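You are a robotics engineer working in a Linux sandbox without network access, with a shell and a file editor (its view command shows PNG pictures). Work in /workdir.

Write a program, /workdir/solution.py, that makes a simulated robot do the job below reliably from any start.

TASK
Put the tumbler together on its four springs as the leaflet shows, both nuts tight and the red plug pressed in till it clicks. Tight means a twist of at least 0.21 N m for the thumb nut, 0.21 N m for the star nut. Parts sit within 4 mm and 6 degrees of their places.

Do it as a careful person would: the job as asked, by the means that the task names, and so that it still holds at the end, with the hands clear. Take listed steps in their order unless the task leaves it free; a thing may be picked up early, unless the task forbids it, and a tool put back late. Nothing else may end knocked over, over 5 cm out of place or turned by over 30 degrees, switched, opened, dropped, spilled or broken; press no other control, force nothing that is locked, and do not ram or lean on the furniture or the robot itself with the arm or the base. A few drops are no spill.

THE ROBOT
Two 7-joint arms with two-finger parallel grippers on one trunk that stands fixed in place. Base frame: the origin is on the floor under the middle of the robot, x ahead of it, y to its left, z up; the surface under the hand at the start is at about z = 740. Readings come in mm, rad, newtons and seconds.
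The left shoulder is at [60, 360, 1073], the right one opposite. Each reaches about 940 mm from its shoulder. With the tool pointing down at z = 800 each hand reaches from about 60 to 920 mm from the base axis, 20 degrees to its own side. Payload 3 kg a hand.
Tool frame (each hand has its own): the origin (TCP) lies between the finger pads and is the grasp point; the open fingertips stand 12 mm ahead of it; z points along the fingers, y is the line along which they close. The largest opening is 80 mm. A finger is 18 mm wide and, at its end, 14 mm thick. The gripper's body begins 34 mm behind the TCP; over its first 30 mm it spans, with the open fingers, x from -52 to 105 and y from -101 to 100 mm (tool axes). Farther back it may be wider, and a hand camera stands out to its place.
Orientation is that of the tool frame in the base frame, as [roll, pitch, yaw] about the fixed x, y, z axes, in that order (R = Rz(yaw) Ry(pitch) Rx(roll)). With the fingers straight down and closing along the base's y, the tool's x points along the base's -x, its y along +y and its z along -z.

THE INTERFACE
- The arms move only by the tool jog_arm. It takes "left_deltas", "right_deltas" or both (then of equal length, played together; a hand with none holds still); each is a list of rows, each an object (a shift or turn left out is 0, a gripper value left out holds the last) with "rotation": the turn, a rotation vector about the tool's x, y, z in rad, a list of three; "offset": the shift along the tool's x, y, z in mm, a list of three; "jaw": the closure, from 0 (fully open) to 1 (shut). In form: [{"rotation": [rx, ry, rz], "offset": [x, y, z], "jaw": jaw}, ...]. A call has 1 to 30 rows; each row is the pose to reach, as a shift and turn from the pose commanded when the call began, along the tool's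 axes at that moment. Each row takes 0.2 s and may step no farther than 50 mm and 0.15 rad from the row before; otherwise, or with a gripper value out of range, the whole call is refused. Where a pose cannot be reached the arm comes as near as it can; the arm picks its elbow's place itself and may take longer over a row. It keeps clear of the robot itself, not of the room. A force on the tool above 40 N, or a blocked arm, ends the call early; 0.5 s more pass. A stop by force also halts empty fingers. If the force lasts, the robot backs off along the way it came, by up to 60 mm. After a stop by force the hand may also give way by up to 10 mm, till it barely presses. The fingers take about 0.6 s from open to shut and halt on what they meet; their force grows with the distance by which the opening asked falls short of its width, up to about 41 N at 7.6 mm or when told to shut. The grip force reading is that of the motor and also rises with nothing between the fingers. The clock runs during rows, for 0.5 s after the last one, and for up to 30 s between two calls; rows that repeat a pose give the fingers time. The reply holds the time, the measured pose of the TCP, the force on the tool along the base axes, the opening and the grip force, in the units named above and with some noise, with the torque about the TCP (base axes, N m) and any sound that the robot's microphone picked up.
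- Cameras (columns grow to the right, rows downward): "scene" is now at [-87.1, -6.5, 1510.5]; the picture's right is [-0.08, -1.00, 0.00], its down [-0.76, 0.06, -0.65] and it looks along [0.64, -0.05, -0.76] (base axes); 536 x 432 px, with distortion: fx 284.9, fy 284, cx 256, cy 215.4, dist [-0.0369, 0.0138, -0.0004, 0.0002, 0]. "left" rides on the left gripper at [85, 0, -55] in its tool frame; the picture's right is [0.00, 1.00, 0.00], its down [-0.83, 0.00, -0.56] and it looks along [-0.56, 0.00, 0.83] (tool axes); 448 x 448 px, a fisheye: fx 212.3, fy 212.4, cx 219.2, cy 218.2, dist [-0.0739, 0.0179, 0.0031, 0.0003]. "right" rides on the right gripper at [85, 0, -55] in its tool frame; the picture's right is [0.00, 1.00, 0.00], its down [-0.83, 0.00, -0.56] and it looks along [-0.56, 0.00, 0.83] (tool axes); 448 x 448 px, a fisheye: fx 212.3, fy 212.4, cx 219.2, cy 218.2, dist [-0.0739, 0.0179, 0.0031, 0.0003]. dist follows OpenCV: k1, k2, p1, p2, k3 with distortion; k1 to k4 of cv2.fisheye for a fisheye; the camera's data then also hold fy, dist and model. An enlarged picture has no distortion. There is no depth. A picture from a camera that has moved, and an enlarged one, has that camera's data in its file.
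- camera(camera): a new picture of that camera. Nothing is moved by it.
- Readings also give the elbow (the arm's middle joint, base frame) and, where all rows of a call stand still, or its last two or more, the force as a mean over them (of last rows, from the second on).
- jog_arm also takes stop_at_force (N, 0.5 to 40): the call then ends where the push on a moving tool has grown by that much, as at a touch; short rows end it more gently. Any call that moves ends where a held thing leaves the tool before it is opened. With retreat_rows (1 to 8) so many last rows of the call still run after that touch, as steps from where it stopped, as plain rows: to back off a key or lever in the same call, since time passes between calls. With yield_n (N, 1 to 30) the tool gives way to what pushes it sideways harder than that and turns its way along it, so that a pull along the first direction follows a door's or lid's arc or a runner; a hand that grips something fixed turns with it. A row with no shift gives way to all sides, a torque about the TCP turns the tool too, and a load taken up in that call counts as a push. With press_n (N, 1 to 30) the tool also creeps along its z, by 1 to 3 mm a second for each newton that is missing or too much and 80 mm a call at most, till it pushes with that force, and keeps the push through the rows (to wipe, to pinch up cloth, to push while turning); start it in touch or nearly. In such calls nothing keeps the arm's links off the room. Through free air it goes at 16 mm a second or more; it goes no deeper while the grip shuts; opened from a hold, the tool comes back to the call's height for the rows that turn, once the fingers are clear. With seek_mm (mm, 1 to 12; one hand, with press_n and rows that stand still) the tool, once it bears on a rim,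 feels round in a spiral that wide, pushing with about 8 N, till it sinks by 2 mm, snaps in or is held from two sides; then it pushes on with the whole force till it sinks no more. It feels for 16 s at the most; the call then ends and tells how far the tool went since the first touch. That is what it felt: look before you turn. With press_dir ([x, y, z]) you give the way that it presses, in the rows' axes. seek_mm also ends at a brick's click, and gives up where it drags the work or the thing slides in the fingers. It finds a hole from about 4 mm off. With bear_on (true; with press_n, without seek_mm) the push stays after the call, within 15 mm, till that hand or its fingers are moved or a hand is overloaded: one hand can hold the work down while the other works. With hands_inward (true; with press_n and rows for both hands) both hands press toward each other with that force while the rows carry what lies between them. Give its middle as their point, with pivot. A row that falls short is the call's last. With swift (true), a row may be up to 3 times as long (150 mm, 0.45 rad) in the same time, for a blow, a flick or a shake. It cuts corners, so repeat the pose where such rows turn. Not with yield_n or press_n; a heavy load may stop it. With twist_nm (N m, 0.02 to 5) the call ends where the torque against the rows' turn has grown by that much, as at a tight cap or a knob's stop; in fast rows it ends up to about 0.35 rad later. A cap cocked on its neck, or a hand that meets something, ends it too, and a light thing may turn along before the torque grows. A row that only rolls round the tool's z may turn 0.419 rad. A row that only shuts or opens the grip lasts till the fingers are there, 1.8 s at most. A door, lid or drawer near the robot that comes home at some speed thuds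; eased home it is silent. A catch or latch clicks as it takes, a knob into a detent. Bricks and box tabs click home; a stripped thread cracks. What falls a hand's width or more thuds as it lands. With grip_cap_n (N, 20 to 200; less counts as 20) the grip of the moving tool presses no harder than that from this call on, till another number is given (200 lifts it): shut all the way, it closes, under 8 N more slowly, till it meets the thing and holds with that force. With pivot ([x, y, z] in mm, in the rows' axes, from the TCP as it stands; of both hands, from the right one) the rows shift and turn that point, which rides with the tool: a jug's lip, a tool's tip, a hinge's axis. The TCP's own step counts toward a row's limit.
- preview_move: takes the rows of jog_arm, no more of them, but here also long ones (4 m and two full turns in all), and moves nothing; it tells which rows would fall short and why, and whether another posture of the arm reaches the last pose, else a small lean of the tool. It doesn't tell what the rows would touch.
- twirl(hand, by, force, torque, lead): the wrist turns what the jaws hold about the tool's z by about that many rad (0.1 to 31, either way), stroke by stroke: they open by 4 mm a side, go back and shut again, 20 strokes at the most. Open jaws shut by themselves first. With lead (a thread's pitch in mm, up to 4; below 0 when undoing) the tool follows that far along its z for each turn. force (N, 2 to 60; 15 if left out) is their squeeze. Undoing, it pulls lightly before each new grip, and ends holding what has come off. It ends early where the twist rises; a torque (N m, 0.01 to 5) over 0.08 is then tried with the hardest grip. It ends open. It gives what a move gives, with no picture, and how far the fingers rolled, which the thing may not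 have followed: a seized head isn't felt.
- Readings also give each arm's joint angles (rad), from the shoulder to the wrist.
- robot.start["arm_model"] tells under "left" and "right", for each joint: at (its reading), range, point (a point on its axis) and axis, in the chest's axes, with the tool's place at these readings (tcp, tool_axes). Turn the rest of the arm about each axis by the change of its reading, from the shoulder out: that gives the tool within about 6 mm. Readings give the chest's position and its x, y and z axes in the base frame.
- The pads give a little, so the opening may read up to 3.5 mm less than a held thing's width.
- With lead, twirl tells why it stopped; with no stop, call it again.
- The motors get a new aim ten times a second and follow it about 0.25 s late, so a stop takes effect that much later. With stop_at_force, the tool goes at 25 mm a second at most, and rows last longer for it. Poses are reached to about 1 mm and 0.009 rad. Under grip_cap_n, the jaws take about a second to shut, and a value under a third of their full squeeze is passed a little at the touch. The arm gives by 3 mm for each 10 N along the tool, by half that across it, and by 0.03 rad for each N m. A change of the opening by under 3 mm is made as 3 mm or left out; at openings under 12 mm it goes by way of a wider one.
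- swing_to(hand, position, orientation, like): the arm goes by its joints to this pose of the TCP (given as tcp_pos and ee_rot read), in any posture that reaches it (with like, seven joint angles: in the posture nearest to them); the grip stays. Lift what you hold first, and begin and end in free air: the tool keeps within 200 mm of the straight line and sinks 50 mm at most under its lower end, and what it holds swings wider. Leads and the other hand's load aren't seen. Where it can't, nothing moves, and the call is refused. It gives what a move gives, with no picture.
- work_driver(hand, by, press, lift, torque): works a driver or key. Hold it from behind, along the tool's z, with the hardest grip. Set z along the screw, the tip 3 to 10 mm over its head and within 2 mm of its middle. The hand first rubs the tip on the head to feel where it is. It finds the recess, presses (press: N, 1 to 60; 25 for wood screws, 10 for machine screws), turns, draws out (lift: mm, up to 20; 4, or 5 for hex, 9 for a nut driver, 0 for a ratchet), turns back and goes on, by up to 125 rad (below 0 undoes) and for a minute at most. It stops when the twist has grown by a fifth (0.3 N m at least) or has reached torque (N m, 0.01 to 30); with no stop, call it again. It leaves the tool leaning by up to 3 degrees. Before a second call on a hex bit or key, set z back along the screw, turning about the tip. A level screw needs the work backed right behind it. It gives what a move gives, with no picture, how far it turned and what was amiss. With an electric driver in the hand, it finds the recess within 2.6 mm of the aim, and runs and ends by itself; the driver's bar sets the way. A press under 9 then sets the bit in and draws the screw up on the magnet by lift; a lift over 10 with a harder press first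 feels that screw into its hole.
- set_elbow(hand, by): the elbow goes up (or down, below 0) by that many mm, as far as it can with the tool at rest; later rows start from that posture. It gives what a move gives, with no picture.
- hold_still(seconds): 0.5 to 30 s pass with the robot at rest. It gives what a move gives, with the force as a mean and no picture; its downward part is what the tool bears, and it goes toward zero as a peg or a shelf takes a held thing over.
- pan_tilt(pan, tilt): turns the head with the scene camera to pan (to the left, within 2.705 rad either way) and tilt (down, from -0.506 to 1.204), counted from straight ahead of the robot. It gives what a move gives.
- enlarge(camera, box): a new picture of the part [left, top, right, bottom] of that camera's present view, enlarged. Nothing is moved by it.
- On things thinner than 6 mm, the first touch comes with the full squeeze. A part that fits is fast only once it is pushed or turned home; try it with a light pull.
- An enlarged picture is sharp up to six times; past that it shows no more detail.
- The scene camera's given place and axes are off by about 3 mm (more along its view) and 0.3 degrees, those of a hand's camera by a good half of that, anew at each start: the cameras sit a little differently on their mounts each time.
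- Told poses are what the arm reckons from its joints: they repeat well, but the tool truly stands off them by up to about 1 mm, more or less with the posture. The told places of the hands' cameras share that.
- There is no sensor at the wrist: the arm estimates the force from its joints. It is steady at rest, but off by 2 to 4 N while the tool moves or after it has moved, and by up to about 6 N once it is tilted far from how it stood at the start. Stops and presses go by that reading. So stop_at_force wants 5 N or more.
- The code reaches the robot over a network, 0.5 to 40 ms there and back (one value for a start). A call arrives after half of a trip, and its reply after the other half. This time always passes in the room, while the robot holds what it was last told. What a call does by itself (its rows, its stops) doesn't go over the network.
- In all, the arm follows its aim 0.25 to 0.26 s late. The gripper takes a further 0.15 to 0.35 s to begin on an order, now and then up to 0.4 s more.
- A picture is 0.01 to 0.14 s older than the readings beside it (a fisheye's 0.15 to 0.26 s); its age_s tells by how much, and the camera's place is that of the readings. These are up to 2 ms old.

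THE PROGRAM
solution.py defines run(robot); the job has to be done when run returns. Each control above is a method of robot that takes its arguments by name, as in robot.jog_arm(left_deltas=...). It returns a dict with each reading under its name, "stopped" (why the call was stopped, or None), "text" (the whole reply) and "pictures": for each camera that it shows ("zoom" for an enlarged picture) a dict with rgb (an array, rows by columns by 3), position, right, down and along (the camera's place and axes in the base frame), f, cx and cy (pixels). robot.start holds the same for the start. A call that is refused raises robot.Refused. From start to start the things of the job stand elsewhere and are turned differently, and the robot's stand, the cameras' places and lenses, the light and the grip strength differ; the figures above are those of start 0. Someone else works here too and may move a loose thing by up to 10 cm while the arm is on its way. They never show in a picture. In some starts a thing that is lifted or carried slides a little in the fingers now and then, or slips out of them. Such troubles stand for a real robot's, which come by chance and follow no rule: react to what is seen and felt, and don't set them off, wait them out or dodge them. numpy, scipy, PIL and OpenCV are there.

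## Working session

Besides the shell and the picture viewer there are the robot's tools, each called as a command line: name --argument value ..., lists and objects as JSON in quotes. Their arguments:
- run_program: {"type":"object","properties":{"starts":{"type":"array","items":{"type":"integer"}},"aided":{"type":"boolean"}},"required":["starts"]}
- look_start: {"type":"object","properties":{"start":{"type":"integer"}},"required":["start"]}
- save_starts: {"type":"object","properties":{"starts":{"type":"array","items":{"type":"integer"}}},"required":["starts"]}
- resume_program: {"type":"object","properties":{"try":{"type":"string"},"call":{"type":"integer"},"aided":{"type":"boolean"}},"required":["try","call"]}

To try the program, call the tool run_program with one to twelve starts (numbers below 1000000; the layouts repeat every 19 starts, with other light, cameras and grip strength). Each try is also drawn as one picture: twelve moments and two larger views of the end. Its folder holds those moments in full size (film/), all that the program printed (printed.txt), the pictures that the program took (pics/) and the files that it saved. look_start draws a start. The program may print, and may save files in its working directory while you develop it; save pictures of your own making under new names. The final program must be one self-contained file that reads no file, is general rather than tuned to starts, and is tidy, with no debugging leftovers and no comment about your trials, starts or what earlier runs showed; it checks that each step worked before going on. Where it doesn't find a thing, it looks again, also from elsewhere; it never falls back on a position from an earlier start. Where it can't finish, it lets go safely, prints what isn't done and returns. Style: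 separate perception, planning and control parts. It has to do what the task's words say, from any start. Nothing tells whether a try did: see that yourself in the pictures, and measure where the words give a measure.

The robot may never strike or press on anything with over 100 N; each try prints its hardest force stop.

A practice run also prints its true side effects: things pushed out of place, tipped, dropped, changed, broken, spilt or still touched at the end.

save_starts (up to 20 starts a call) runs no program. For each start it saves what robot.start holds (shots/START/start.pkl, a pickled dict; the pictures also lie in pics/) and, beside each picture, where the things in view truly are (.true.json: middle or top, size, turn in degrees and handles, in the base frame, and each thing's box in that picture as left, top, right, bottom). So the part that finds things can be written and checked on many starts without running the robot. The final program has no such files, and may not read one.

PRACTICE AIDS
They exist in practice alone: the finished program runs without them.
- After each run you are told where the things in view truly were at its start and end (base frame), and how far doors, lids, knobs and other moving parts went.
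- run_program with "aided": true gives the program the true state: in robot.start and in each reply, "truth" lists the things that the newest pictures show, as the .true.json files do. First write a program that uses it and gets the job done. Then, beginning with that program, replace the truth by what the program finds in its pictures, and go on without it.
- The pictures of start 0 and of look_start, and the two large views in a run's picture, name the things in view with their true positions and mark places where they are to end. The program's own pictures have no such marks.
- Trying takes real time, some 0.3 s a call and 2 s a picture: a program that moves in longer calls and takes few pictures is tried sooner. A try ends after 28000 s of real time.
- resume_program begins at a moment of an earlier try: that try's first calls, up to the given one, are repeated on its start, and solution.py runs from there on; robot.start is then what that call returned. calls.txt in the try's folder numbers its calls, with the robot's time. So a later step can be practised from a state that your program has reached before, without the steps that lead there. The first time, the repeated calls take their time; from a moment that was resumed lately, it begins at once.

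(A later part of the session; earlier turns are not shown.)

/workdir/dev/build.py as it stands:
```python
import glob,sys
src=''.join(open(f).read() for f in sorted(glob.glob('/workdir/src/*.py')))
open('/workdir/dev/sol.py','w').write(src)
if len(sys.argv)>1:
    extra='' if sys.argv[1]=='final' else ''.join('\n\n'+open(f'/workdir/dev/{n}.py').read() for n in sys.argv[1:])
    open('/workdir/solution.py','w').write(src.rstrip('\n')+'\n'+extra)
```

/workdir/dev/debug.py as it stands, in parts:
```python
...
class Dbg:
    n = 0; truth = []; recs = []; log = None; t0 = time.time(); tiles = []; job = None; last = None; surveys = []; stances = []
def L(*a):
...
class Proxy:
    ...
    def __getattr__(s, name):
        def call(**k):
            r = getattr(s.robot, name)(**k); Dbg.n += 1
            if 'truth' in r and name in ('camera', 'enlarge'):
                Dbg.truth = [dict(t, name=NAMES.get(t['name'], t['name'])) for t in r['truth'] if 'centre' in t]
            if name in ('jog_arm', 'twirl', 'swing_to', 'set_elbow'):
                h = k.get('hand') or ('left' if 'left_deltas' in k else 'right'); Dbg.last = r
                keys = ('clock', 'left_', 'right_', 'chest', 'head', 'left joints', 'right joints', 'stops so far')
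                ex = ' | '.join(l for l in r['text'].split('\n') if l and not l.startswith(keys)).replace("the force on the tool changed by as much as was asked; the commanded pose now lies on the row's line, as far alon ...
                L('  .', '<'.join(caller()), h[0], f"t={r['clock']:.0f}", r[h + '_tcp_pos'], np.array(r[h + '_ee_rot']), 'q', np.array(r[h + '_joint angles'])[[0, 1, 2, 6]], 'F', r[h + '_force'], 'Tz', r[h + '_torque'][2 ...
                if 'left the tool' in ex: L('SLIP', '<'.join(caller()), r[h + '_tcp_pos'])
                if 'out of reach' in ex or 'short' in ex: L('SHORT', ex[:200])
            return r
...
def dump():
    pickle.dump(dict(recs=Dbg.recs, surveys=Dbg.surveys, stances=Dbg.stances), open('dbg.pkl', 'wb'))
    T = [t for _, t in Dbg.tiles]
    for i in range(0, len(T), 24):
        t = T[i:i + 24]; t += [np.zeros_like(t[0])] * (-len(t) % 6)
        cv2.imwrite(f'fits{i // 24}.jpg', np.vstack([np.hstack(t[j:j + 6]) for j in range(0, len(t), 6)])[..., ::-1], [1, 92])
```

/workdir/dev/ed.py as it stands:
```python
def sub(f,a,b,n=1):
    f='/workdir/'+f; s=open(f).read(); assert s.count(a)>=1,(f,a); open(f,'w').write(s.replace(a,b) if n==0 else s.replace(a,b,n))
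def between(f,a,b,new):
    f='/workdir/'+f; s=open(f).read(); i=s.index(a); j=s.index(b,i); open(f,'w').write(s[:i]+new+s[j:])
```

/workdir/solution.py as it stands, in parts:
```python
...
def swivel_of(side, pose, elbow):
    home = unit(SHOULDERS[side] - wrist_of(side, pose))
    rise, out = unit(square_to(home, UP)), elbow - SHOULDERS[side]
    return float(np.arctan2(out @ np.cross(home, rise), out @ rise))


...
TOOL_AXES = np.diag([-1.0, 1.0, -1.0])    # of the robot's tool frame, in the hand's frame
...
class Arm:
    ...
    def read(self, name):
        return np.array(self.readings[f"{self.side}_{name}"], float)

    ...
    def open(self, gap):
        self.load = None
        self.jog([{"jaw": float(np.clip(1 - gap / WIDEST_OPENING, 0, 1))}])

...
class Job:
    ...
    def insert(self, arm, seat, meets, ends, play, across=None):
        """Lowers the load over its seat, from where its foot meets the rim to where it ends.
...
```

run_program --starts '[103,104,105,106,107,108,109,110,111,112,113,114]'

```text
start 103: the program ran to its end; ended at 1406 s after 713 calls; force stops 0; side effects: none; picture: runs/040_start103/film.png
truly, at the start (base frame, mm): tumbler base middle [590.0, 25.0, 776.0], turned -90.0 degrees; coil spring middle [600.0, -210.0, 755.0], turned 87.0 degrees; coil spring middle [395.0, -11.0, 755.0], turned -139.0 degrees; coil spring middle [761.0, 11.0, 755.0], turned -133.0 degrees; coil spring middle [460.0, -11.0, 755.0], turned 38.0 degrees; shaker plate middle [725.0, 200.0, 796.0], turned -90.0 degrees; tumbler bowl middle [566.0, 218.0, 770.0], turned -82.0 degrees; clamp washer middle [706.0, -21.0, 744.0], turned 149.0 degrees; tumbler lid middle [483.0, -184.0, 751.0], turned -96.0 degrees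; rubber washer middle [458.0, 83.0, 744.0], turned 57.0 degrees; thumb nut middle [742.0, -155.0, 747.0], turned 66.0 degrees; star nut middle [765.0, 100.0, 749.0], turned 172.0 degrees; filler plug middle [374.0, 33.0, 749.0], turned 1.0 degrees; copper fan pendant middle [505.0, 375.0, 770.0], turned -90.0 degrees; black fan pendant middle [541.0, 375.0, 770.0], turned -90.0 degrees; gold fan pendant middle [577.0, 375.0, 770.0], turned -90.0 degrees
truly, at the end (base frame, mm): tumbler base middle [590.0, 25.0, 776.0], turned -90.0 degrees; coil spring middle [561.0, 54.0, 815.0], turned 110.0 degrees; coil spring middle [619.0, -5.0, 815.0], turned -48.0 degrees; coil spring middle [560.0, -5.0, 815.0], turned -138.0 degrees; coil spring middle [620.0, 54.0, 815.0], turned 65.0 degrees; shaker plate middle [590.0, 25.0, 877.0], turned -180.0 degrees; tumbler bowl middle [591.0, 25.0, 865.0], turned -170.0 degrees; clamp washer middle [590.0, 25.0, 874.0], turned 107.0 degrees; tumbler lid middle [589.0, 25.0, 901.0], turned -90.0 degrees; rubber washer middle [590.0, 25.0, 917.0], turned -81.0 degrees; thumb nut middle [590.0, 25.0, 886.0], turned 35.0 degrees; star nut middle [590.0, 25.0, 930.0], turned 125.0 degrees; filler plug middle [590.0, -15.0, 902.0], turned 91.0 degrees; rack foot middle [605.0, 580.0, 859.0], turned -90.0 degrees; hook bar middle [497.0, 580.0, 748.0], turned -90.0 degrees; leaflet middle [819.0, -570.0, 873.0], turned -90.0 degrees
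While trying to fit the spring: the fingers missed the spring.
The tumbler is put together.

start 104: the program ran to its end; ended at 1010 s after 546 calls; force stops 0; side effects: tumbler knob is still touched; tumbler lid is still touched; picture: runs/040_start104/film.png
truly, at the start (base frame, mm): tumbler base middle [590.0, -75.0, 776.0], turned -90.0 degrees; coil spring middle [720.0, -76.0, 755.0], turned -61.0 degrees; coil spring middle [705.0, -20.0, 755.0], turned 106.0 degrees; coil spring middle [489.0, -130.0, 755.0], turned 156.0 degrees; coil spring middle [708.0, -271.0, 755.0], turned -16.0 degrees; shaker plate middle [707.0, 104.0, 796.0], turned -85.0 degrees; tumbler bowl middle [479.0, 130.0, 770.0], turned 154.0 degrees; clamp washer middle [744.0, -215.0, 744.0], turned -96.0 degrees; tumbler lid middle [375.0, -257.0, 751.0], turned -106.0 degrees; rubber washer middle [556.0, -243.0, 744.0], turned -83.0 degrees; thumb nut middle [615.0, -256.0, 747.0], turned 10.0 degrees; star nut middle [801.0, -423.0, 749.0], turned -6.0 degrees; filler plug middle [759.0, -359.0, 749.0], turned 178.0 degrees; copper fan pendant middle [505.0, 275.0, 770.0], turned -90.0 degrees; black fan pendant middle [541.0, 275.0, 770.0], turned -90.0 degrees; gold fan pendant middle [577.0, 275.0, 770.0], turned -90.0 degrees
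truly, at the end (base frame, mm): tumbler base middle [590.0, -75.0, 776.0], turned -90.0 degrees; coil spring middle [561.0, -104.0, 815.0], turned -68.0 degrees; coil spring middle [561.0, -45.0, 815.0], turned 67.0 degrees; coil spring middle [620.0, -104.0, 815.0], turned -68.0 degrees; coil spring middle [620.0, -44.0, 815.0], turned 22.0 degrees; shaker plate middle [591.0, -73.0, 877.0], turned 0.0 degrees; tumbler bowl middle [592.0, -73.0, 865.0], turned 75.0 degrees; clamp washer middle [591.0, -73.0, 874.0], turned -106.0 degrees; tumbler lid middle [591.0, -72.0, 902.0], turned -81.0 degrees; rubber washer middle [591.0, -72.0, 917.0], turned -90.0 degrees; thumb nut middle [591.0, -73.0, 886.0], turned -52.0 degrees; star nut middle [724.0, -305.0, 781.0], turned 1.0 degrees; filler plug middle [759.0, -359.0, 749.0], turned 178.0 degrees; cloth middle [596.0, -517.0, 756.0], its own corners [[549.0, -610.0, 752.0], [600.0, -599.0, 755.0], [592.0, -410.0, 741.0], [530.0, -503.0, 741.0]], 28% lying open; leaflet middle [894.0, -75.0, 873.0], turned -90.0 degrees; rack foot middle [605.0, 480.0, 859.0], turned -90.0 degrees
While trying to fit the star nut: the right hand met something: stopped in row 7 (right hand): the arm was blocked (forearm on something outside); the commanded pose is now the measured one.
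While trying to fit the star nut: the right hand met something: stopped in row 1 (right hand): the arm was blocked (forearm on something outside); the commanded pose is now the measured one.
While trying to fit the star nut: the right hand met something: stopped in row 1 (right hand): the arm was blocked (forearm on something outside); the commanded pose is now the measured one.
While trying to fit the star nut: the right hand met something: stopped in row 1 (right hand): the arm was blocked (forearm on something outside); the commanded pose is now the measured one.
While trying to fit the star nut: the right hand met something: stopped in row 1 (right hand): the arm was blocked (forearm on something outside); the commanded pose is now the measured one.
While trying to fit the star nut: the right hand met something: stopped in row 1 (right hand): the arm was blocked (forearm on something outside); the commanded pose is now the measured one.
While trying to fit the star nut: the right hand met something: stopped in row 1 (right hand): the arm was blocked (forearm on something outside); the commanded pose is now the measured one.
While trying to fit the star nut: the right hand met something: stopped in row 1 (right hand): the arm was blocked (forearm on something outside); the commanded pose is now the measured one.
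Stopped: could not fit the star nut. Not fitted: star nut, plug.
The hands could not be cleared: the right hand met something: stopped in row 1 (right hand): the arm was blocked (forearm on something outside); the commanded pose is now the measured one.

start 105: the program ran to its end; ended at 1464 s after 738 calls; force stops 0; side effects: none; picture: runs/040_start105/film.png
truly, at the start (base frame, mm): tumbler base middle [640.0, -75.0, 776.0], turned -90.0 degrees; coil spring middle [529.0, -27.0, 755.0], turned -9.0 degrees; coil spring middle [791.0, -270.0, 755.0], turned 3.0 degrees; coil spring middle [796.0, -216.0, 755.0], turned -57.0 degrees; coil spring middle [574.0, -295.0, 755.0], turned -8.0 degrees; shaker plate middle [771.0, 108.0, 796.0], turned -90.0 degrees; tumbler bowl middle [589.0, 114.0, 770.0], turned 30.0 degrees; clamp washer middle [857.0, -347.0, 744.0], turned 113.0 degrees; tumbler lid middle [427.0, -189.0, 751.0], turned -108.0 degrees; rubber washer middle [586.0, -251.0, 744.0], turned -73.0 degrees; thumb nut middle [798.0, -49.0, 747.0], turned 75.0 degrees; star nut middle [797.0, -104.0, 749.0], turned 167.0 degrees; filler plug middle [624.0, -194.0, 749.0], turned 10.0 degrees; copper fan pendant middle [663.0, 275.0, 770.0], turned -90.0 degrees; gold fan pendant middle [627.0, 275.0, 770.0], turned -90.0 degrees; black fan pendant middle [699.0, 275.0, 770.0], turned -90.0 degrees
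truly, at the end (base frame, mm): tumbler base middle [640.0, -75.0, 776.0], turned -90.0 degrees; coil spring middle [611.0, -105.0, 815.0], turned 114.0 degrees; coil spring middle [670.0, -45.0, 815.0], turned -96.0 degrees; coil spring middle [611.0, -46.0, 815.0], turned -68.0 degrees; coil spring middle [670.0, -106.0, 815.0], turned 96.0 degrees; shaker plate middle [640.0, -75.0, 877.0], turned 179.0 degrees; tumbler bowl middle [640.0, -75.0, 865.0], turned -22.0 degrees; clamp washer middle [640.0, -76.0, 874.0], turned -17.0 degrees; tumbler lid middle [641.0, -76.0, 901.0], turned -89.0 degrees; rubber washer middle [640.0, -76.0, 917.0], turned -162.0 degrees; thumb nut middle [640.0, -75.0, 886.0], turned 21.0 degrees; star nut middle [640.0, -75.0, 930.0], turned 133.0 degrees; filler plug middle [641.0, -116.0, 902.0], turned -20.0 degrees; cloth middle [646.0, -517.0, 756.0], its own corners [[599.0, -610.0, 752.0], [650.0, -599.0, 755.0], [642.0, -410.0, 741.0], [580.0, -503.0, 741.0]], 28% lying open; hook bar middle [547.0, 480.0, 748.0], turned -90.0 degrees; rack foot middle [655.0, 480.0, 859.0], turned -90.0 degrees
The tumbler is put together.

start 106: the program ran to its end; ended at 1431 s after 719 calls; force stops 0; side effects: none; picture: runs/040_start106/film.png
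truly, at the start (base frame, mm): tumbler base middle [685.0, 36.0, 776.0], turned -96.0 degrees; coil spring middle [747.0, -165.0, 755.0], turned 69.0 degrees; coil spring middle [803.0, 294.0, 755.0], turned -8.0 degrees; coil spring middle [819.0, 73.0, 755.0], turned 40.0 degrees; coil spring middle [806.0, -114.0, 755.0], turned -163.0 degrees; shaker plate middle [825.0, 200.0, 796.0], turned -90.0 degrees; tumbler bowl middle [624.0, 237.0, 770.0], turned -166.0 degrees; clamp washer middle [767.0, -323.0, 744.0], turned 96.0 degrees; tumbler lid middle [492.0, -144.0, 751.0], turned -124.0 degrees; rubber washer middle [697.0, -74.0, 744.0], turned 128.0 degrees; thumb nut middle [624.0, -125.0, 747.0], turned -85.0 degrees; star nut middle [796.0, -40.0, 749.0], turned 8.0 degrees; filler plug middle [796.0, -176.0, 749.0], turned 177.0 degrees; cloth middle [696.0, -417.0, 756.0], its own corners [[650.0, -510.0, 752.0], [700.0, -499.0, 755.0], [692.0, -310.0, 741.0], [630.0, -403.0, 741.0]], 28% lying open; copper fan pendant middle [605.0, 375.0, 770.0], turned -90.0 degrees; black fan pendant middle [641.0, 375.0, 770.0], turned -90.0 degrees
truly, at the end (base frame, mm): tumbler base middle [685.0, 36.0, 776.0], turned -96.0 degrees; coil spring middle [711.0, 3.0, 815.0], turned -29.0 degrees; coil spring middle [718.0, 62.0, 815.0], turned 129.0 degrees; coil spring middle [652.0, 10.0, 815.0], turned -75.0 degrees; coil spring middle [659.0, 69.0, 815.0], turned -164.0 degrees; shaker plate middle [685.0, 37.0, 877.0], turned -7.0 degrees; tumbler bowl middle [686.0, 37.0, 865.0], turned 117.0 degrees; clamp washer middle [685.0, 37.0, 874.0], turned 137.0 degrees; tumbler lid middle [685.0, 37.0, 901.0], turned -96.0 degrees; rubber washer middle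 [686.0, 37.0, 917.0], turned 104.0 degrees; thumb nut middle [685.0, 37.0, 886.0], turned -92.0 degrees; star nut middle [685.0, 37.0, 930.0], turned 14.0 degrees; filler plug middle [681.0, -3.0, 902.0], turned -19.0 degrees; hook bar middle [597.0, 580.0, 748.0], turned -90.0 degrees; rack foot middle [705.0, 580.0, 859.0], turned -90.0 degrees; copper fan pendant middle [605.0, 375.0, 770.0], turned -90.0 degrees
The tumbler is put together.

start 107: the program ran to its end; ended at 1498 s after 771 calls; force stops 0; side effects: none; picture: runs/040_start107/film.png
truly, at the start (base frame, mm): tumbler base middle [606.0, -46.0, 776.0], turned -97.0 degrees; coil spring middle [705.0, 101.0, 755.0], turned 7.0 degrees; coil spring middle [598.0, 133.0, 755.0], turned -34.0 degrees; coil spring middle [715.0, -41.0, 755.0], turned -55.0 degrees; coil spring middle [712.0, -280.0, 755.0], turned -152.0 degrees; shaker plate middle [713.0, 195.0, 796.0], turned -82.0 degrees; tumbler bowl middle [478.0, 154.0, 770.0], turned 89.0 degrees; clamp washer middle [779.0, -369.0, 744.0], turned 104.0 degrees; tumbler lid middle [539.0, -216.0, 751.0], turned -90.0 degrees; rubber washer middle [634.0, 80.0, 744.0], turned 9.0 degrees; thumb nut middle [412.0, -28.0, 747.0], turned 177.0 degrees; star nut middle [685.0, -216.0, 749.0], turned -86.0 degrees; filler plug middle [568.0, -340.0, 749.0], turned -47.0 degrees; gold fan pendant middle [577.0, 325.0, 770.0], turned -90.0 degrees; black fan pendant middle [541.0, 325.0, 770.0], turned -90.0 degrees; copper fan pendant middle [613.0, 325.0, 770.0], turned -90.0 degrees
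truly, at the end (base frame, mm): tumbler base middle [520.0, -35.0, 776.0], turned -89.0 degrees; coil spring middle [491.0, -5.0, 815.0], turned 157.0 degrees; coil spring middle [549.0, -65.0, 815.0], turned 22.0 degrees; coil spring middle [490.0, -64.0, 815.0], turned -27.0 degrees; coil spring middle [550.0, -5.0, 815.0], turned 67.0 degrees; shaker plate middle [520.0, -35.0, 877.0], turned -91.0 degrees; tumbler bowl middle [520.0, -34.0, 865.0], turned 111.0 degrees; clamp washer middle [520.0, -35.0, 874.0], turned 119.0 degrees; tumbler lid middle [519.0, -36.0, 901.0], turned -89.0 degrees; rubber washer middle [519.0, -35.0, 917.0], turned 89.0 degrees; star nut middle [520.0, -35.0, 930.0], turned -143.0 degrees; filler plug middle [519.0, -76.0, 902.0], turned -69.0 degrees; rack foot middle [605.0, 530.0, 859.0], turned -90.0 degrees; hook bar middle [497.0, 530.0, 748.0], turned -90.0 degrees; cloth middle [596.0, -467.0, 756.0], its own corners [[549.0, -560.0, 752.0], [600.0, -549.0, 755.0], [592.0, -360.0, 741.0], [530.0, -453.0, 741.0]], 28% lying open; leaflet middle [819.0, -620.0, 873.0], turned -90.0 degrees
While trying to find the base: the base is not under the hand.
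The tumbler is put together.

start 108: the program ran to its end; ended at 1556 s after 798 calls; force stops 0; side effects: none; picture: runs/040_start108/film.png
truly, at the start (base frame, mm): tumbler base middle [590.0, 25.0, 776.0], turned -90.0 degrees; coil spring middle [609.0, 221.0, 755.0], turned -1.0 degrees; coil spring middle [732.0, -103.0, 755.0], turned -173.0 degrees; coil spring middle [599.0, 168.0, 755.0], turned 11.0 degrees; coil spring middle [689.0, -108.0, 755.0], turned -61.0 degrees; shaker plate middle [712.0, 237.0, 796.0], turned -99.0 degrees; tumbler bowl middle [462.0, 205.0, 770.0], turned 175.0 degrees; clamp washer middle [698.0, -227.0, 744.0], turned 169.0 degrees; tumbler lid middle [531.0, -160.0, 751.0], turned 110.0 degrees; rubber washer middle [654.0, -165.0, 744.0], turned 107.0 degrees; thumb nut middle [445.0, 55.0, 747.0], turned -62.0 degrees; star nut middle [719.0, -51.0, 749.0], turned -153.0 degrees; filler plug middle [482.0, -13.0, 749.0], turned -34.0 degrees; copper fan pendant middle [613.0, 375.0, 770.0], turned -90.0 degrees; gold fan pendant middle [577.0, 375.0, 770.0], turned -90.0 degrees; black fan pendant middle [649.0, 375.0, 770.0], turned -90.0 degrees
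truly, at the end (base frame, mm): tumbler base middle [590.0, 25.0, 776.0], turned -90.0 degrees; coil spring middle [620.0, -5.0, 815.0], turned 95.0 degrees; coil spring middle [560.0, -4.0, 815.0], turned 157.0 degrees; coil spring middle [561.0, 55.0, 815.0], turned -48.0 degrees; coil spring middle [620.0, 54.0, 815.0], turned -115.0 degrees; shaker plate middle [590.0, 25.0, 877.0], turned -2.0 degrees; tumbler bowl middle [590.0, 26.0, 865.0], turned 89.0 degrees; clamp washer middle [590.0, 25.0, 874.0], turned 36.0 degrees; tumbler lid middle [590.0, 24.0, 901.0], turned -89.0 degrees; rubber washer middle [590.0, 25.0, 917.0], turned 163.0 degrees; thumb nut middle [590.0, 25.0, 886.0], turned 137.0 degrees; star nut middle [590.0, 25.0, 930.0], turned 174.0 degrees; filler plug middle [591.0, -16.0, 902.0], turned -103.0 degrees; rack foot middle [605.0, 580.0, 859.0], turned -90.0 degrees; hook bar middle [497.0, 580.0, 748.0], turned -90.0 degrees; leaflet middle [819.0, -570.0, 873.0], turned -90.0 degrees
While trying to fit the spring: the spring slipped out of the fingers.
The tumbler is put together.

start 109: the program ran to its end; ended at 1509 s after 778 calls; force stops 0; side effects: none; picture: runs/040_start109/film.png
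truly, at the start (base frame, mm): tumbler base middle [584.0, -42.0, 776.0], turned -88.0 degrees; coil spring middle [463.0, -15.0, 755.0], turned -38.0 degrees; coil spring middle [652.0, -152.0, 755.0], turned -42.0 degrees; coil spring middle [401.0, -83.0, 755.0], turned 159.0 degrees; coil spring middle [747.0, -75.0, 755.0], turned -108.0 degrees; shaker plate middle [704.0, 167.0, 796.0], turned -109.0 degrees; tumbler bowl middle [442.0, 172.0, 770.0], turned 153.0 degrees; clamp washer middle [698.0, -29.0, 744.0], turned -179.0 degrees; tumbler lid middle [380.0, -205.0, 751.0], turned 94.0 degrees; rubber washer middle [791.0, -282.0, 744.0], turned -166.0 degrees; thumb nut middle [571.0, -153.0, 747.0], turned 152.0 degrees; star nut middle [755.0, -362.0, 749.0], turned 171.0 degrees; filler plug middle [718.0, -250.0, 749.0], turned 154.0 degrees; copper fan pendant middle [613.0, 325.0, 770.0], turned -90.0 degrees; gold fan pendant middle [577.0, 325.0, 770.0], turned -90.0 degrees; black fan pendant middle [649.0, 325.0, 770.0], turned -90.0 degrees
truly, at the end (base frame, mm): tumbler base middle [579.0, 57.0, 776.0], turned -88.0 degrees; coil spring middle [608.0, 88.0, 815.0], turned -19.0 degrees; coil spring middle [549.0, 85.0, 815.0], turned -21.0 degrees; coil spring middle [611.0, 28.0, 815.0], turned -81.0 degrees; coil spring middle [551.0, 26.0, 815.0], turned -159.0 degrees; shaker plate middle [580.0, 56.0, 877.0], turned -177.0 degrees; tumbler bowl middle [580.0, 56.0, 865.0], turned 86.0 degrees; clamp washer middle [579.0, 56.0, 874.0], turned 115.0 degrees; tumbler lid middle [579.0, 55.0, 901.0], turned -88.0 degrees; rubber washer middle [579.0, 56.0, 917.0], turned 79.0 degrees; thumb nut middle [580.0, 56.0, 886.0], turned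 103.0 degrees; star nut middle [580.0, 56.0, 930.0], turned 114.0 degrees; filler plug middle [581.0, 15.0, 902.0], turned 167.0 degrees; rack foot middle [605.0, 530.0, 859.0], turned -90.0 degrees; hook bar middle [497.0, 530.0, 748.0], turned -90.0 degrees; cloth middle [596.0, -467.0, 756.0], its own corners [[549.0, -560.0, 752.0], [600.0, -549.0, 755.0], [592.0, -360.0, 741.0], [530.0, -453.0, 741.0]], 28% lying open
While trying to find the base: the base is not under the hand.
The tumbler is put together.

start 110: the program ran to its end; ended at 1303 s after 646 calls; force stops 1, the hardest at 40 N; side effects: none; picture: runs/040_start110/film.png
truly, at the start (base frame, mm): tumbler base middle [580.0, -130.0, 776.0], turned -87.0 degrees; coil spring middle [713.0, -157.0, 755.0], turned 40.0 degrees; coil spring middle [588.0, -29.0, 755.0], turned -2.0 degrees; coil spring middle [693.0, -261.0, 755.0], turned 34.0 degrees; coil spring middle [756.0, -121.0, 755.0], turned -25.0 degrees; shaker plate middle [715.0, 40.0, 796.0], turned -94.0 degrees; tumbler bowl middle [464.0, 73.0, 770.0], turned -74.0 degrees; clamp washer middle [837.0, -428.0, 744.0], turned -129.0 degrees; tumbler lid middle [575.0, -331.0, 751.0], turned -98.0 degrees; rubber washer middle [433.0, -167.0, 744.0], turned 51.0 degrees; thumb nut middle [704.0, -309.0, 747.0], turned -4.0 degrees; star nut middle [739.0, -378.0, 749.0], turned 114.0 degrees; filler plug middle [728.0, -73.0, 749.0], turned -147.0 degrees; black fan pendant middle [541.0, 225.0, 770.0], turned -90.0 degrees; gold fan pendant middle [577.0, 225.0, 770.0], turned -90.0 degrees; copper fan pendant middle [505.0, 225.0, 770.0], turned -90.0 degrees
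truly, at the end (base frame, mm): tumbler base middle [580.0, -130.0, 776.0], turned -87.0 degrees; coil spring middle [608.0, -98.0, 815.0], turned 4.0 degrees; coil spring middle [552.0, -160.0, 815.0], turned 133.0 degrees; coil spring middle [611.0, -157.0, 815.0], turned -140.0 degrees; coil spring middle [549.0, -101.0, 815.0], turned -21.0 degrees; shaker plate middle [580.0, -130.0, 877.0], turned 2.0 degrees; tumbler bowl middle [580.0, -130.0, 865.0], turned -130.0 degrees; clamp washer middle [579.0, -130.0, 874.0], turned -135.0 degrees; tumbler lid middle [580.0, -130.0, 901.0], turned -87.0 degrees; rubber washer middle [580.0, -130.0, 917.0], turned -100.0 degrees; thumb nut middle [580.0, -130.0, 886.0], turned -23.0 degrees; star nut middle [580.0, -130.0, 930.0], turned 92.0 degrees; filler plug middle [582.0, -170.0, 902.0], turned -160.0 degrees; cloth middle [596.0, -567.0, 756.0], its own corners [[549.0, -660.0, 752.0], [600.0, -649.0, 755.0], [592.0, -460.0, 741.0], [530.0, -553.0, 741.0]], 28% lying open; rack foot middle [605.0, 430.0, 859.0], turned -90.0 degrees; hook bar middle [497.0, 430.0, 748.0], turned -90.0 degrees
The tumbler is put together.

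start 111: the program ran to its end; ended at 1758 s after 917 calls; force stops 0; side effects: none; picture: runs/040_start111/film.png
truly, at the start (base frame, mm): tumbler base middle [594.0, -102.0, 776.0], turned 86.0 degrees; coil spring middle [550.0, 76.0, 755.0], turned -138.0 degrees; coil spring middle [633.0, 200.0, 755.0], turned 13.0 degrees; coil spring middle [705.0, -221.0, 755.0], turned 150.0 degrees; coil spring middle [691.0, -278.0, 755.0], turned -20.0 degrees; shaker plate middle [709.0, 59.0, 796.0], turned 171.0 degrees; tumbler bowl middle [430.0, 111.0, 770.0], turned -67.0 degrees; clamp washer middle [427.0, -69.0, 744.0], turned 139.0 degrees; tumbler lid middle [469.0, -283.0, 751.0], turned -100.0 degrees; rubber washer middle [753.0, -96.0, 744.0], turned 156.0 degrees; thumb nut middle [748.0, -283.0, 747.0], turned -155.0 degrees; star nut middle [781.0, -363.0, 749.0], turned 115.0 degrees; filler plug middle [477.0, -130.0, 749.0], turned 82.0 degrees; black fan pendant middle [541.0, 275.0, 770.0], turned -90.0 degrees; copper fan pendant middle [505.0, 275.0, 770.0], turned -90.0 degrees; gold fan pendant middle [577.0, 275.0, 770.0], turned -90.0 degrees
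truly, at the end (base frame, mm): tumbler base middle [594.0, -102.0, 776.0], turned 86.0 degrees; coil spring middle [567.0, -70.0, 815.0], turned -27.0 degrees; coil spring middle [626.0, -75.0, 815.0], turned 152.0 degrees; shaker plate middle [594.0, -102.0, 877.0], turned -95.0 degrees; tumbler bowl middle [594.0, -102.0, 865.0], turned 179.0 degrees; tumbler lid middle [594.0, -101.0, 901.0], turned 87.0 degrees; rubber washer middle [594.0, -101.0, 917.0], turned 40.0 degrees; star nut middle [594.0, -102.0, 930.0], turned 67.0 degrees; filler plug middle [596.0, -61.0, 902.0], turned 7.0 degrees; cloth middle [596.0, -517.0, 756.0], its own corners [[549.0, -610.0, 752.0], [600.0, -599.0, 755.0], [592.0, -410.0, 741.0], [530.0, -503.0, 741.0]], 28% lying open; rack foot middle [605.0, 480.0, 859.0], turned -90.0 degrees; hook bar middle [497.0, 480.0, 748.0], turned -90.0 degrees; leaflet middle [819.0, -670.0, 873.0], turned -90.0 degrees; hook bar middle [711.0, 480.0, 748.0], turned -90.0 degrees; hook bar middle [774.0, 480.0, 748.0], turned -90.0 degrees; gold fan pendant middle [577.0, 275.0, 770.0], turned -90.0 degrees
While trying to fit the rubber washer: the rubber washer slipped out of the fingers.
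While trying to fit the rubber washer: the fingers missed the rubber washer.
While trying to fit the rubber washer: the fingers missed the rubber washer.
The tumbler is put together.

start 112: the program ran to its end; ended at 1393 s after 722 calls; force stops 0; side effects: none; picture: runs/040_start112/film.png
truly, at the start (base frame, mm): tumbler base middle [597.0, -19.0, 776.0], turned -94.0 degrees; coil spring middle [763.0, -194.0, 755.0], turned 114.0 degrees; coil spring middle [598.0, -158.0, 755.0], turned -165.0 degrees; coil spring middle [377.0, -94.0, 755.0], turned 132.0 degrees; coil spring middle [725.0, -19.0, 755.0], turned 41.0 degrees; shaker plate middle [642.0, 155.0, 796.0], turned 170.0 degrees; tumbler bowl middle [367.0, 131.0, 770.0], turned -109.0 degrees; clamp washer middle [713.0, -350.0, 744.0], turned 60.0 degrees; tumbler lid middle [393.0, -240.0, 751.0], turned -173.0 degrees; rubber washer middle [768.0, -47.0, 744.0], turned 96.0 degrees; thumb nut middle [443.0, -48.0, 747.0], turned 41.0 degrees; star nut middle [592.0, -256.0, 749.0], turned -90.0 degrees; filler plug middle [725.0, -132.0, 749.0], turned -91.0 degrees; black fan pendant middle [649.0, 325.0, 770.0], turned -90.0 degrees; copper fan pendant middle [613.0, 325.0, 770.0], turned -90.0 degrees; gold fan pendant middle [685.0, 325.0, 770.0], turned -90.0 degrees
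truly, at the end (base frame, mm): tumbler base middle [597.0, -19.0, 776.0], turned -94.0 degrees; coil spring middle [569.0, 13.0, 815.0], turned 44.0 degrees; coil spring middle [629.0, 8.0, 815.0], turned -74.0 degrees; coil spring middle [565.0, -46.0, 815.0], turned -79.0 degrees; shaker plate middle [597.0, -19.0, 877.0], turned 85.0 degrees; tumbler bowl middle [596.0, -19.0, 865.0], turned -171.0 degrees; clamp washer middle [597.0, -20.0, 874.0], turned 16.0 degrees; tumbler lid middle [597.0, -20.0, 901.0], turned -94.0 degrees; rubber washer middle [598.0, -20.0, 917.0], turned 180.0 degrees; thumb nut middle [597.0, -19.0, 886.0], turned 45.0 degrees; star nut middle [597.0, -19.0, 930.0], turned -90.0 degrees; filler plug middle [594.0, -60.0, 902.0], turned 15.0 degrees; rack foot middle [605.0, 530.0, 859.0], turned -90.0 degrees; hook bar middle [497.0, 530.0, 748.0], turned -90.0 degrees; cloth middle [596.0, -467.0, 756.0], its own corners [[549.0, -560.0, 752.0], [600.0, -549.0, 755.0], [592.0, -360.0, 741.0], [530.0, -453.0, 741.0]], 28% lying open; leaflet middle [819.0, -620.0, 873.0], turned -90.0 degrees
The tumbler is put together.

start 113: the program ran to its end; ended at 1585 s after 854 calls; force stops 0; side effects: none; picture: runs/040_start113/film.png
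truly, at the start (base frame, mm): tumbler base middle [591.0, 45.0, 776.0], turned 158.0 degrees; coil spring middle [685.0, -88.0, 755.0], turned 49.0 degrees; coil spring middle [727.0, -97.0, 755.0], turned 91.0 degrees; coil spring middle [748.0, -15.0, 755.0], turned 138.0 degrees; coil spring middle [565.0, 221.0, 755.0], turned 162.0 degrees; shaker plate middle [680.0, 254.0, 796.0], turned -79.0 degrees; tumbler bowl middle [457.0, 270.0, 770.0], turned 3.0 degrees; clamp washer middle [369.0, -12.0, 744.0], turned -166.0 degrees; tumbler lid middle [519.0, -147.0, 751.0], turned -2.0 degrees; rubber washer middle [639.0, -141.0, 744.0], turned -9.0 degrees; thumb nut middle [461.0, -3.0, 747.0], turned 19.0 degrees; star nut middle [753.0, -202.0, 749.0], turned 13.0 degrees; filler plug middle [415.0, 120.0, 749.0], turned 53.0 degrees; black fan pendant middle [541.0, 425.0, 770.0], turned -90.0 degrees; copper fan pendant middle [505.0, 425.0, 770.0], turned -90.0 degrees; gold fan pendant middle [577.0, 425.0, 770.0], turned -90.0 degrees
truly, at the end (base frame, mm): tumbler base middle [591.0, 45.0, 776.0], turned 157.0 degrees; shaker plate middle [591.0, 45.0, 877.0], turned 66.0 degrees; tumbler bowl middle [591.0, 45.0, 865.0], turned -96.0 degrees; tumbler lid middle [592.0, 45.0, 901.0], turned 157.0 degrees; rubber washer middle [591.0, 45.0, 917.0], turned 25.0 degrees; star nut middle [812.0, -302.0, 751.0], turned -80.0 degrees; filler plug middle [415.0, 120.0, 749.0], turned 53.0 degrees; rack foot middle [605.0, 630.0, 859.0], turned -90.0 degrees; gold fan pendant middle [577.0, 425.0, 770.0], turned -90.0 degrees; black fan pendant middle [541.0, 425.0, 770.0], turned -90.0 degrees; hook bar middle [497.0, 630.0, 748.0], turned -90.0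 degrees; copper fan pendant middle [613.0, 425.0, 770.0], turned -90.0 degrees; copper fan pendant middle [505.0, 425.0, 770.0], turned -90.0 degrees; black fan pendant middle [649.0, 425.0, 770.0], turned -90.0 degrees; leaflet middle [819.0, -520.0, 873.0], turned -90.0 degrees; gold fan pendant middle [685.0, 425.0, 770.0], turned -90.0 degrees
While trying to fit the star nut: the star nut slipped out of the fingers.
While trying to fit the star nut: no hand can get at the star nut.
While trying to fit the star nut: no hand can get at the star nut.
While trying to fit the star nut: no hand can get at the star nut.
While trying to fit the star nut: no hand can get at the star nut.
While trying to fit the star nut: no hand can get at the star nut.
While trying to fit the star nut: no hand can get at the star nut.
While trying to fit the star nut: no hand can get at the star nut.
Stopped: could not fit the star nut. Not fitted: star nut, plug.

start 114: the program ran to its end; ended at 1417 s after 757 calls; force stops 0; side effects: none; picture: runs/040_start114/film.png
truly, at the start (base frame, mm): tumbler base middle [539.0, -16.0, 776.0], turned -107.0 degrees; coil spring middle [377.0, 72.0, 755.0], turned 113.0 degrees; coil spring middle [346.0, -108.0, 755.0], turned 156.0 degrees; coil spring middle [669.0, -228.0, 755.0], turned 125.0 degrees; coil spring middle [641.0, -326.0, 755.0], turned -132.0 degrees; shaker plate middle [708.0, 69.0, 796.0], turned -100.0 degrees; tumbler bowl middle [555.0, 165.0, 770.0], turned -90.0 degrees; clamp washer middle [664.0, -106.0, 744.0], turned -64.0 degrees; tumbler lid middle [559.0, -217.0, 751.0], turned 179.0 degrees; rubber washer middle [730.0, -86.0, 744.0], turned -168.0 degrees; thumb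 nut middle [671.0, -166.0, 747.0], turned 42.0 degrees; star nut middle [768.0, -335.0, 749.0], turned -111.0 degrees; filler plug middle [405.0, -178.0, 749.0], turned 134.0 degrees; cloth middle [596.0, -467.0, 756.0], its own corners [[550.0, -560.0, 752.0], [600.0, -549.0, 755.0], [592.0, -360.0, 741.0], [530.0, -453.0, 741.0]], 28% lying open; black fan pendant middle [541.0, 325.0, 770.0], turned -90.0 degrees; copper fan pendant middle [505.0, 325.0, 770.0], turned -90.0 degrees
truly, at the end (base frame, mm): tumbler base middle [539.0, -16.0, 776.0], turned -107.0 degrees; coil spring middle [576.0, 3.0, 815.0], turned 4.0 degrees; coil spring middle [502.0, -35.0, 815.0], turned 117.0 degrees; coil spring middle [520.0, 21.0, 815.0], turned 150.0 degrees; shaker plate middle [539.0, -16.0, 877.0], turned -109.0 degrees; tumbler bowl middle [539.0, -16.0, 865.0], turned 129.0 degrees; clamp washer middle [538.0, -16.0, 874.0], turned 134.0 degrees; tumbler lid middle [539.0, -16.0, 901.0], turned -108.0 degrees; rubber washer middle [539.0, -16.0, 917.0], turned -167.0 degrees; thumb nut middle [539.0, -16.0, 886.0], turned 14.0 degrees; star nut middle [539.0, -16.0, 930.0], turned -174.0 degrees; filler plug middle [527.0, -54.0, 902.0], turned -132.0 degrees; rack foot middle [605.0, 530.0, 859.0], turned -90.0 degrees; hook bar middle [497.0, 530.0, 748.0], turned -90.0 degrees; cloth middle [596.0, -467.0, 756.0], its own corners [[550.0, -560.0, 752.0], [600.0, -549.0, 755.0], [592.0, -360.0, 741.0], [530.0, -453.0, 741.0]], 28% lying open; leaflet middle [819.0, -620.0, 873.0], turned -90.0 degrees
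The tumbler is put together.
```

View /workdir/runs/040_start104/film.png

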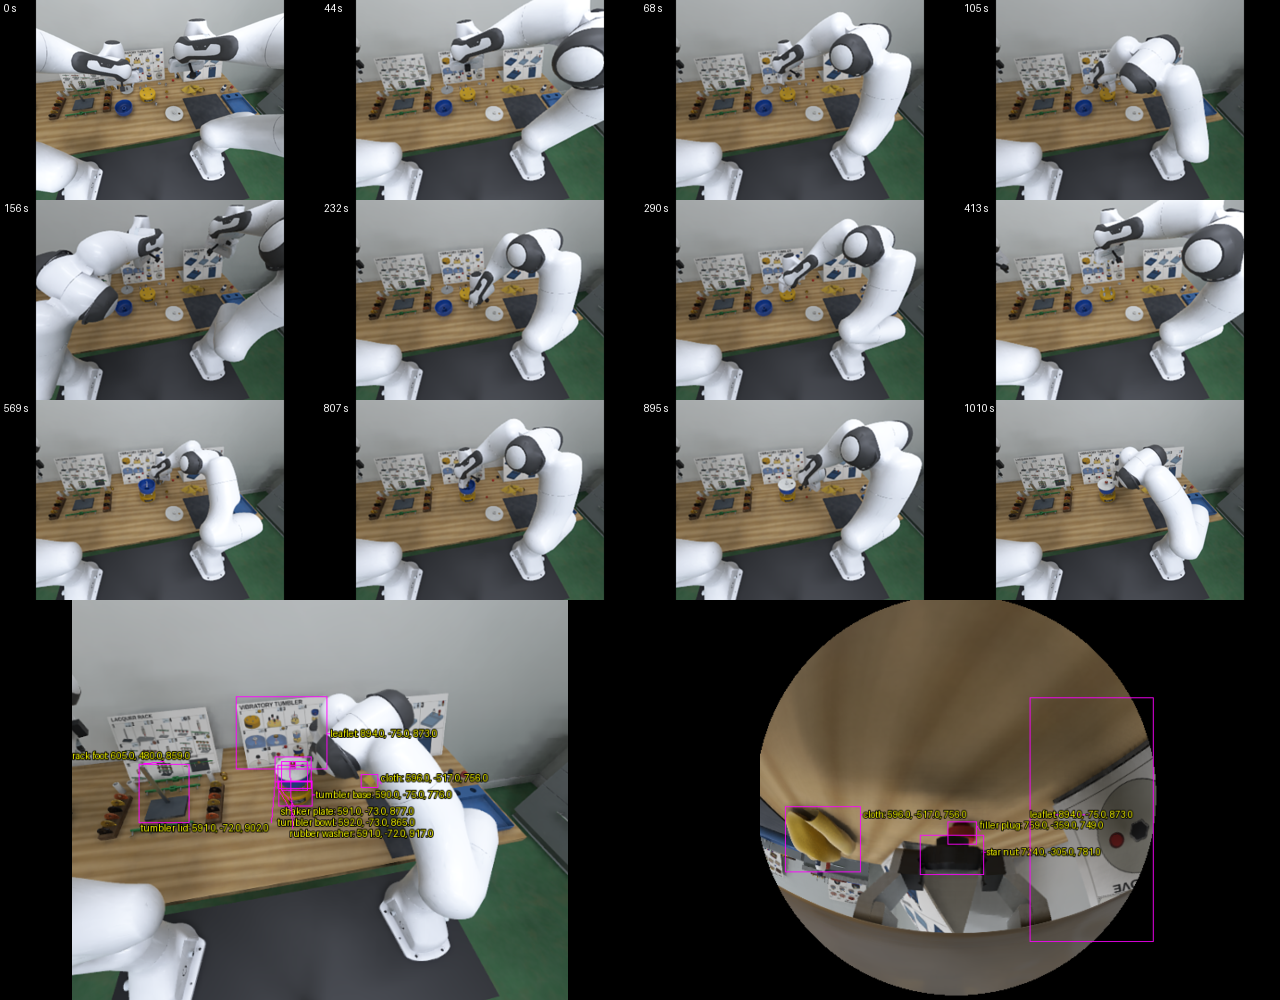

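```bash
cd /workdir; ls runs/040_start104 runs/040_start104/film; ls runs/040_start104/pics | tail -12; tail -50 runs/040_start104/calls.txt | tr '\n' ';'; grep -n -i "stop\|force" runs/040_start110/calls.txt | head; cat runs/040_start110/printed.txt
```

```text
runs/040_start104:
calls.txt
film
film.png
pics
printed.txt
solution.py

runs/040_start104/film:
00_0s.png
01_44s.png
02_68s.png
03_105s.png
04_156s.png
05_232s.png
06_290s.png
07_413s.png
08_569s.png
09_807s.png
10_895s.png
11_1010s.png
501_zoom.json
501_zoom.png
510_zoom.json
510_zoom.png
520_zoom.json
520_zoom.png
542_zoom.json
542_zoom.png
548_zoom.json
548_zoom.png
555_zoom.json
555_zoom.png
497 953.2 s jog_arm;498 954.9 s jog_arm;499 959.2 s jog_arm;500 963.6 s jog_arm;501 965.3 s jog_arm;502 966.3 s hold_still;503 966.3 s enlarge;504 970.9 s jog_arm;505 971.6 s jog_arm;506 972.7 s jog_arm;507 973.4 s jog_arm;508 974.5 s jog_arm;509 975.2 s jog_arm;510 976.4 s jog_arm;511 977.3 s jog_arm;512 979.1 s jog_arm;513 979.8 s jog_arm;514 982.0 s jog_arm;515 983.9 s jog_arm;516 986.1 s jog_arm;517 986.9 s jog_arm;518 987.7 s jog_arm;519 988.4 s jog_arm;520 989.4 s jog_arm;521 990.2 s jog_arm;522 990.9 s jog_arm;523 991.7 s jog_arm;524 992.5 s jog_arm;525 993.4 s jog_arm;526 994.1 s jog_arm;527 994.8 s jog_arm;528 995.6 s jog_arm;529 996.5 s jog_arm;530 997.2 s jog_arm;531 997.9 s jog_arm;532 998.7 s jog_arm;533 999.6 s jog_arm;534 1000.3 s jog_arm;535 1001.0 s jog_arm;536 1001.8 s jog_arm;537 1002.7 s jog_arm;538 1003.4 s jog_arm;539 1004.4 s jog_arm;540 1005.3 s jog_arm;541 1006.0 s jog_arm;542 1007.0 s jog_arm;543 1007.9 s jog_arm;544 1008.6 s jog_arm;545 1009.3 s jog_arm;546 1010.2 s jog_arm;The tumbler is put together.
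```

View /workdir/runs/040_start113/film.png

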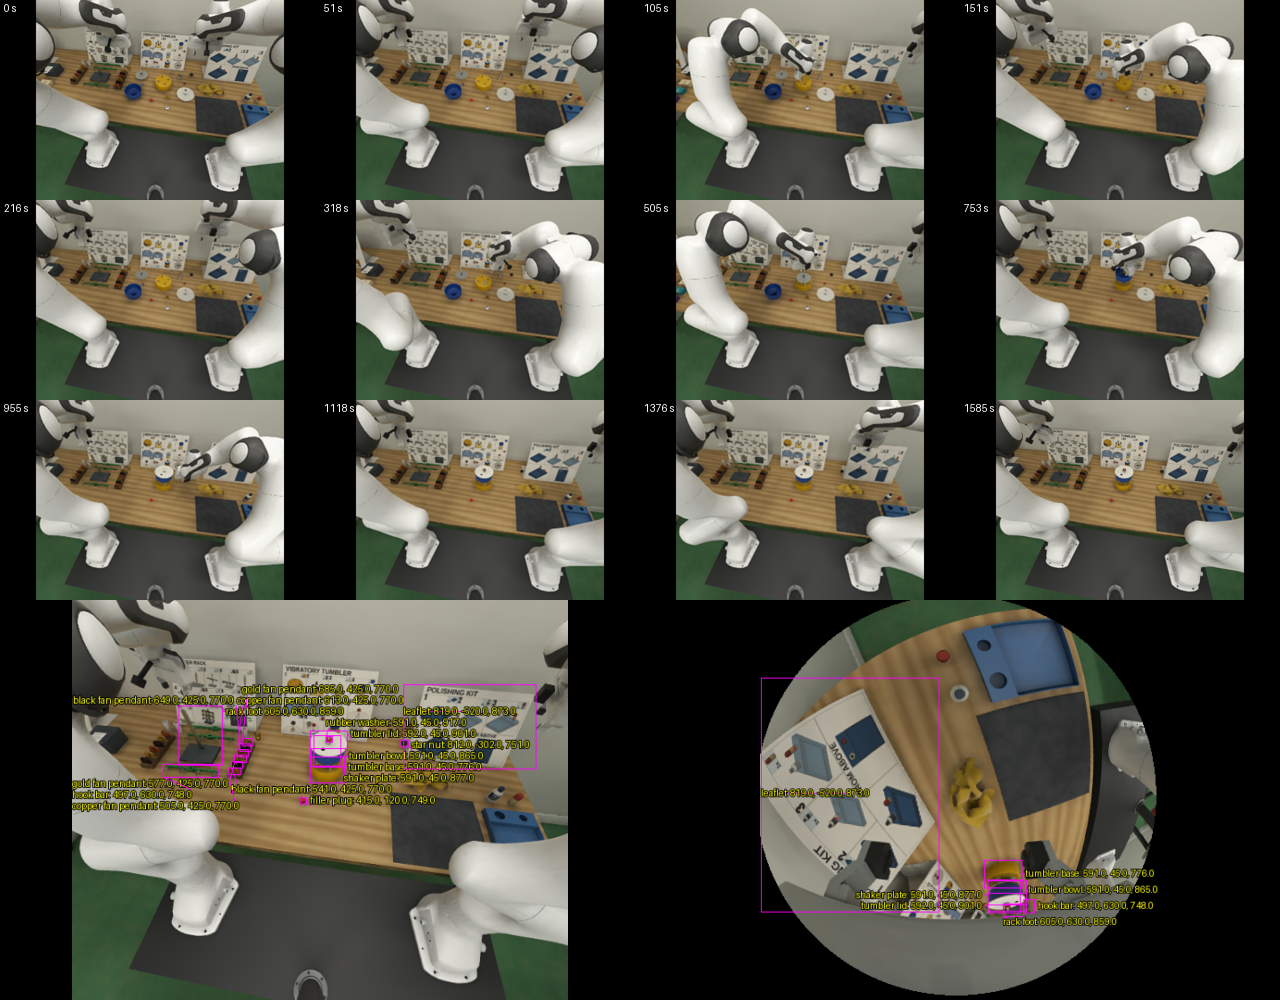

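```bash
cd /workdir; ls runs/040_start113/pics | grep png | tail -22 | tr '\n' ' '; echo; cat runs/040_start104/pics/555_zoom.json | head -30 | tr -d '\n '
```

```text
790_right.png 795_right.png 801_zoom.png 807_zoom.png 811_zoom.png 815_zoom.png 825_left.png 832_left.png 839_right.png 846_right.png 852_zoom.png 858_zoom.png 862_zoom.png 866_zoom.png 876_left.png 881_left.png 887_right.png 891_right.png 897_zoom.png 901_zoom.png 906_zoom.png 911_zoom.png 
{"position":[763.9,-324.1,869.2],"right":[0.9385,0.3453,-0.001],"down":[0.1617,-0.4371,0.8848],"along":[0.3051,-0.8305,-0.466],"f":787.2,"cx":236.3,"cy":519.0,"age_s":0.216}
```

```bash
cd /workdir; rm -rf /tmp/src_040; cp -r src /tmp/src_040; python - <<'E'
import sys; sys.path.insert(0,'dev')
from ed import *
sub('dev/debug.py',"""'Tz', r[h + '_torque'][2], 'gap',""","""'sw', round(swivel_of(h, Dbg.job.arms[h].pose if False else np.r_[r[h + '_tcp_pos'], Rotation.from_matrix(Rotation.from_euler('xyz', r[h + '_ee_rot']).as_matrix() @ TOOL_AXES).as_euler('xyz')], np.array(r[h + '_elbow'])), 2), 'Tz', r[h + '_torque'][2], 'gap',""",1)
sub('dev/debug.py',"""                if 'left the tool' in ex:""","""                Dbg.moves.append((Dbg.n, h, r[h + '_tcp_pos'], r[h + '_ee_rot'], r[h + '_joint angles'], r[h + '_elbow']))
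                if 'left the tool' in ex:""",1)
sub('dev/debug.py',"surveys = []; stances = []","surveys = []; stances = []; moves = []",1)
sub('dev/debug.py',"stances=Dbg.stances)","stances=Dbg.stances, moves=Dbg.moves)",1)
E
python dev/build.py debug; python -c "import ast;ast.parse(open('/workdir/solution.py').read())"
```

```text
(no output)
```

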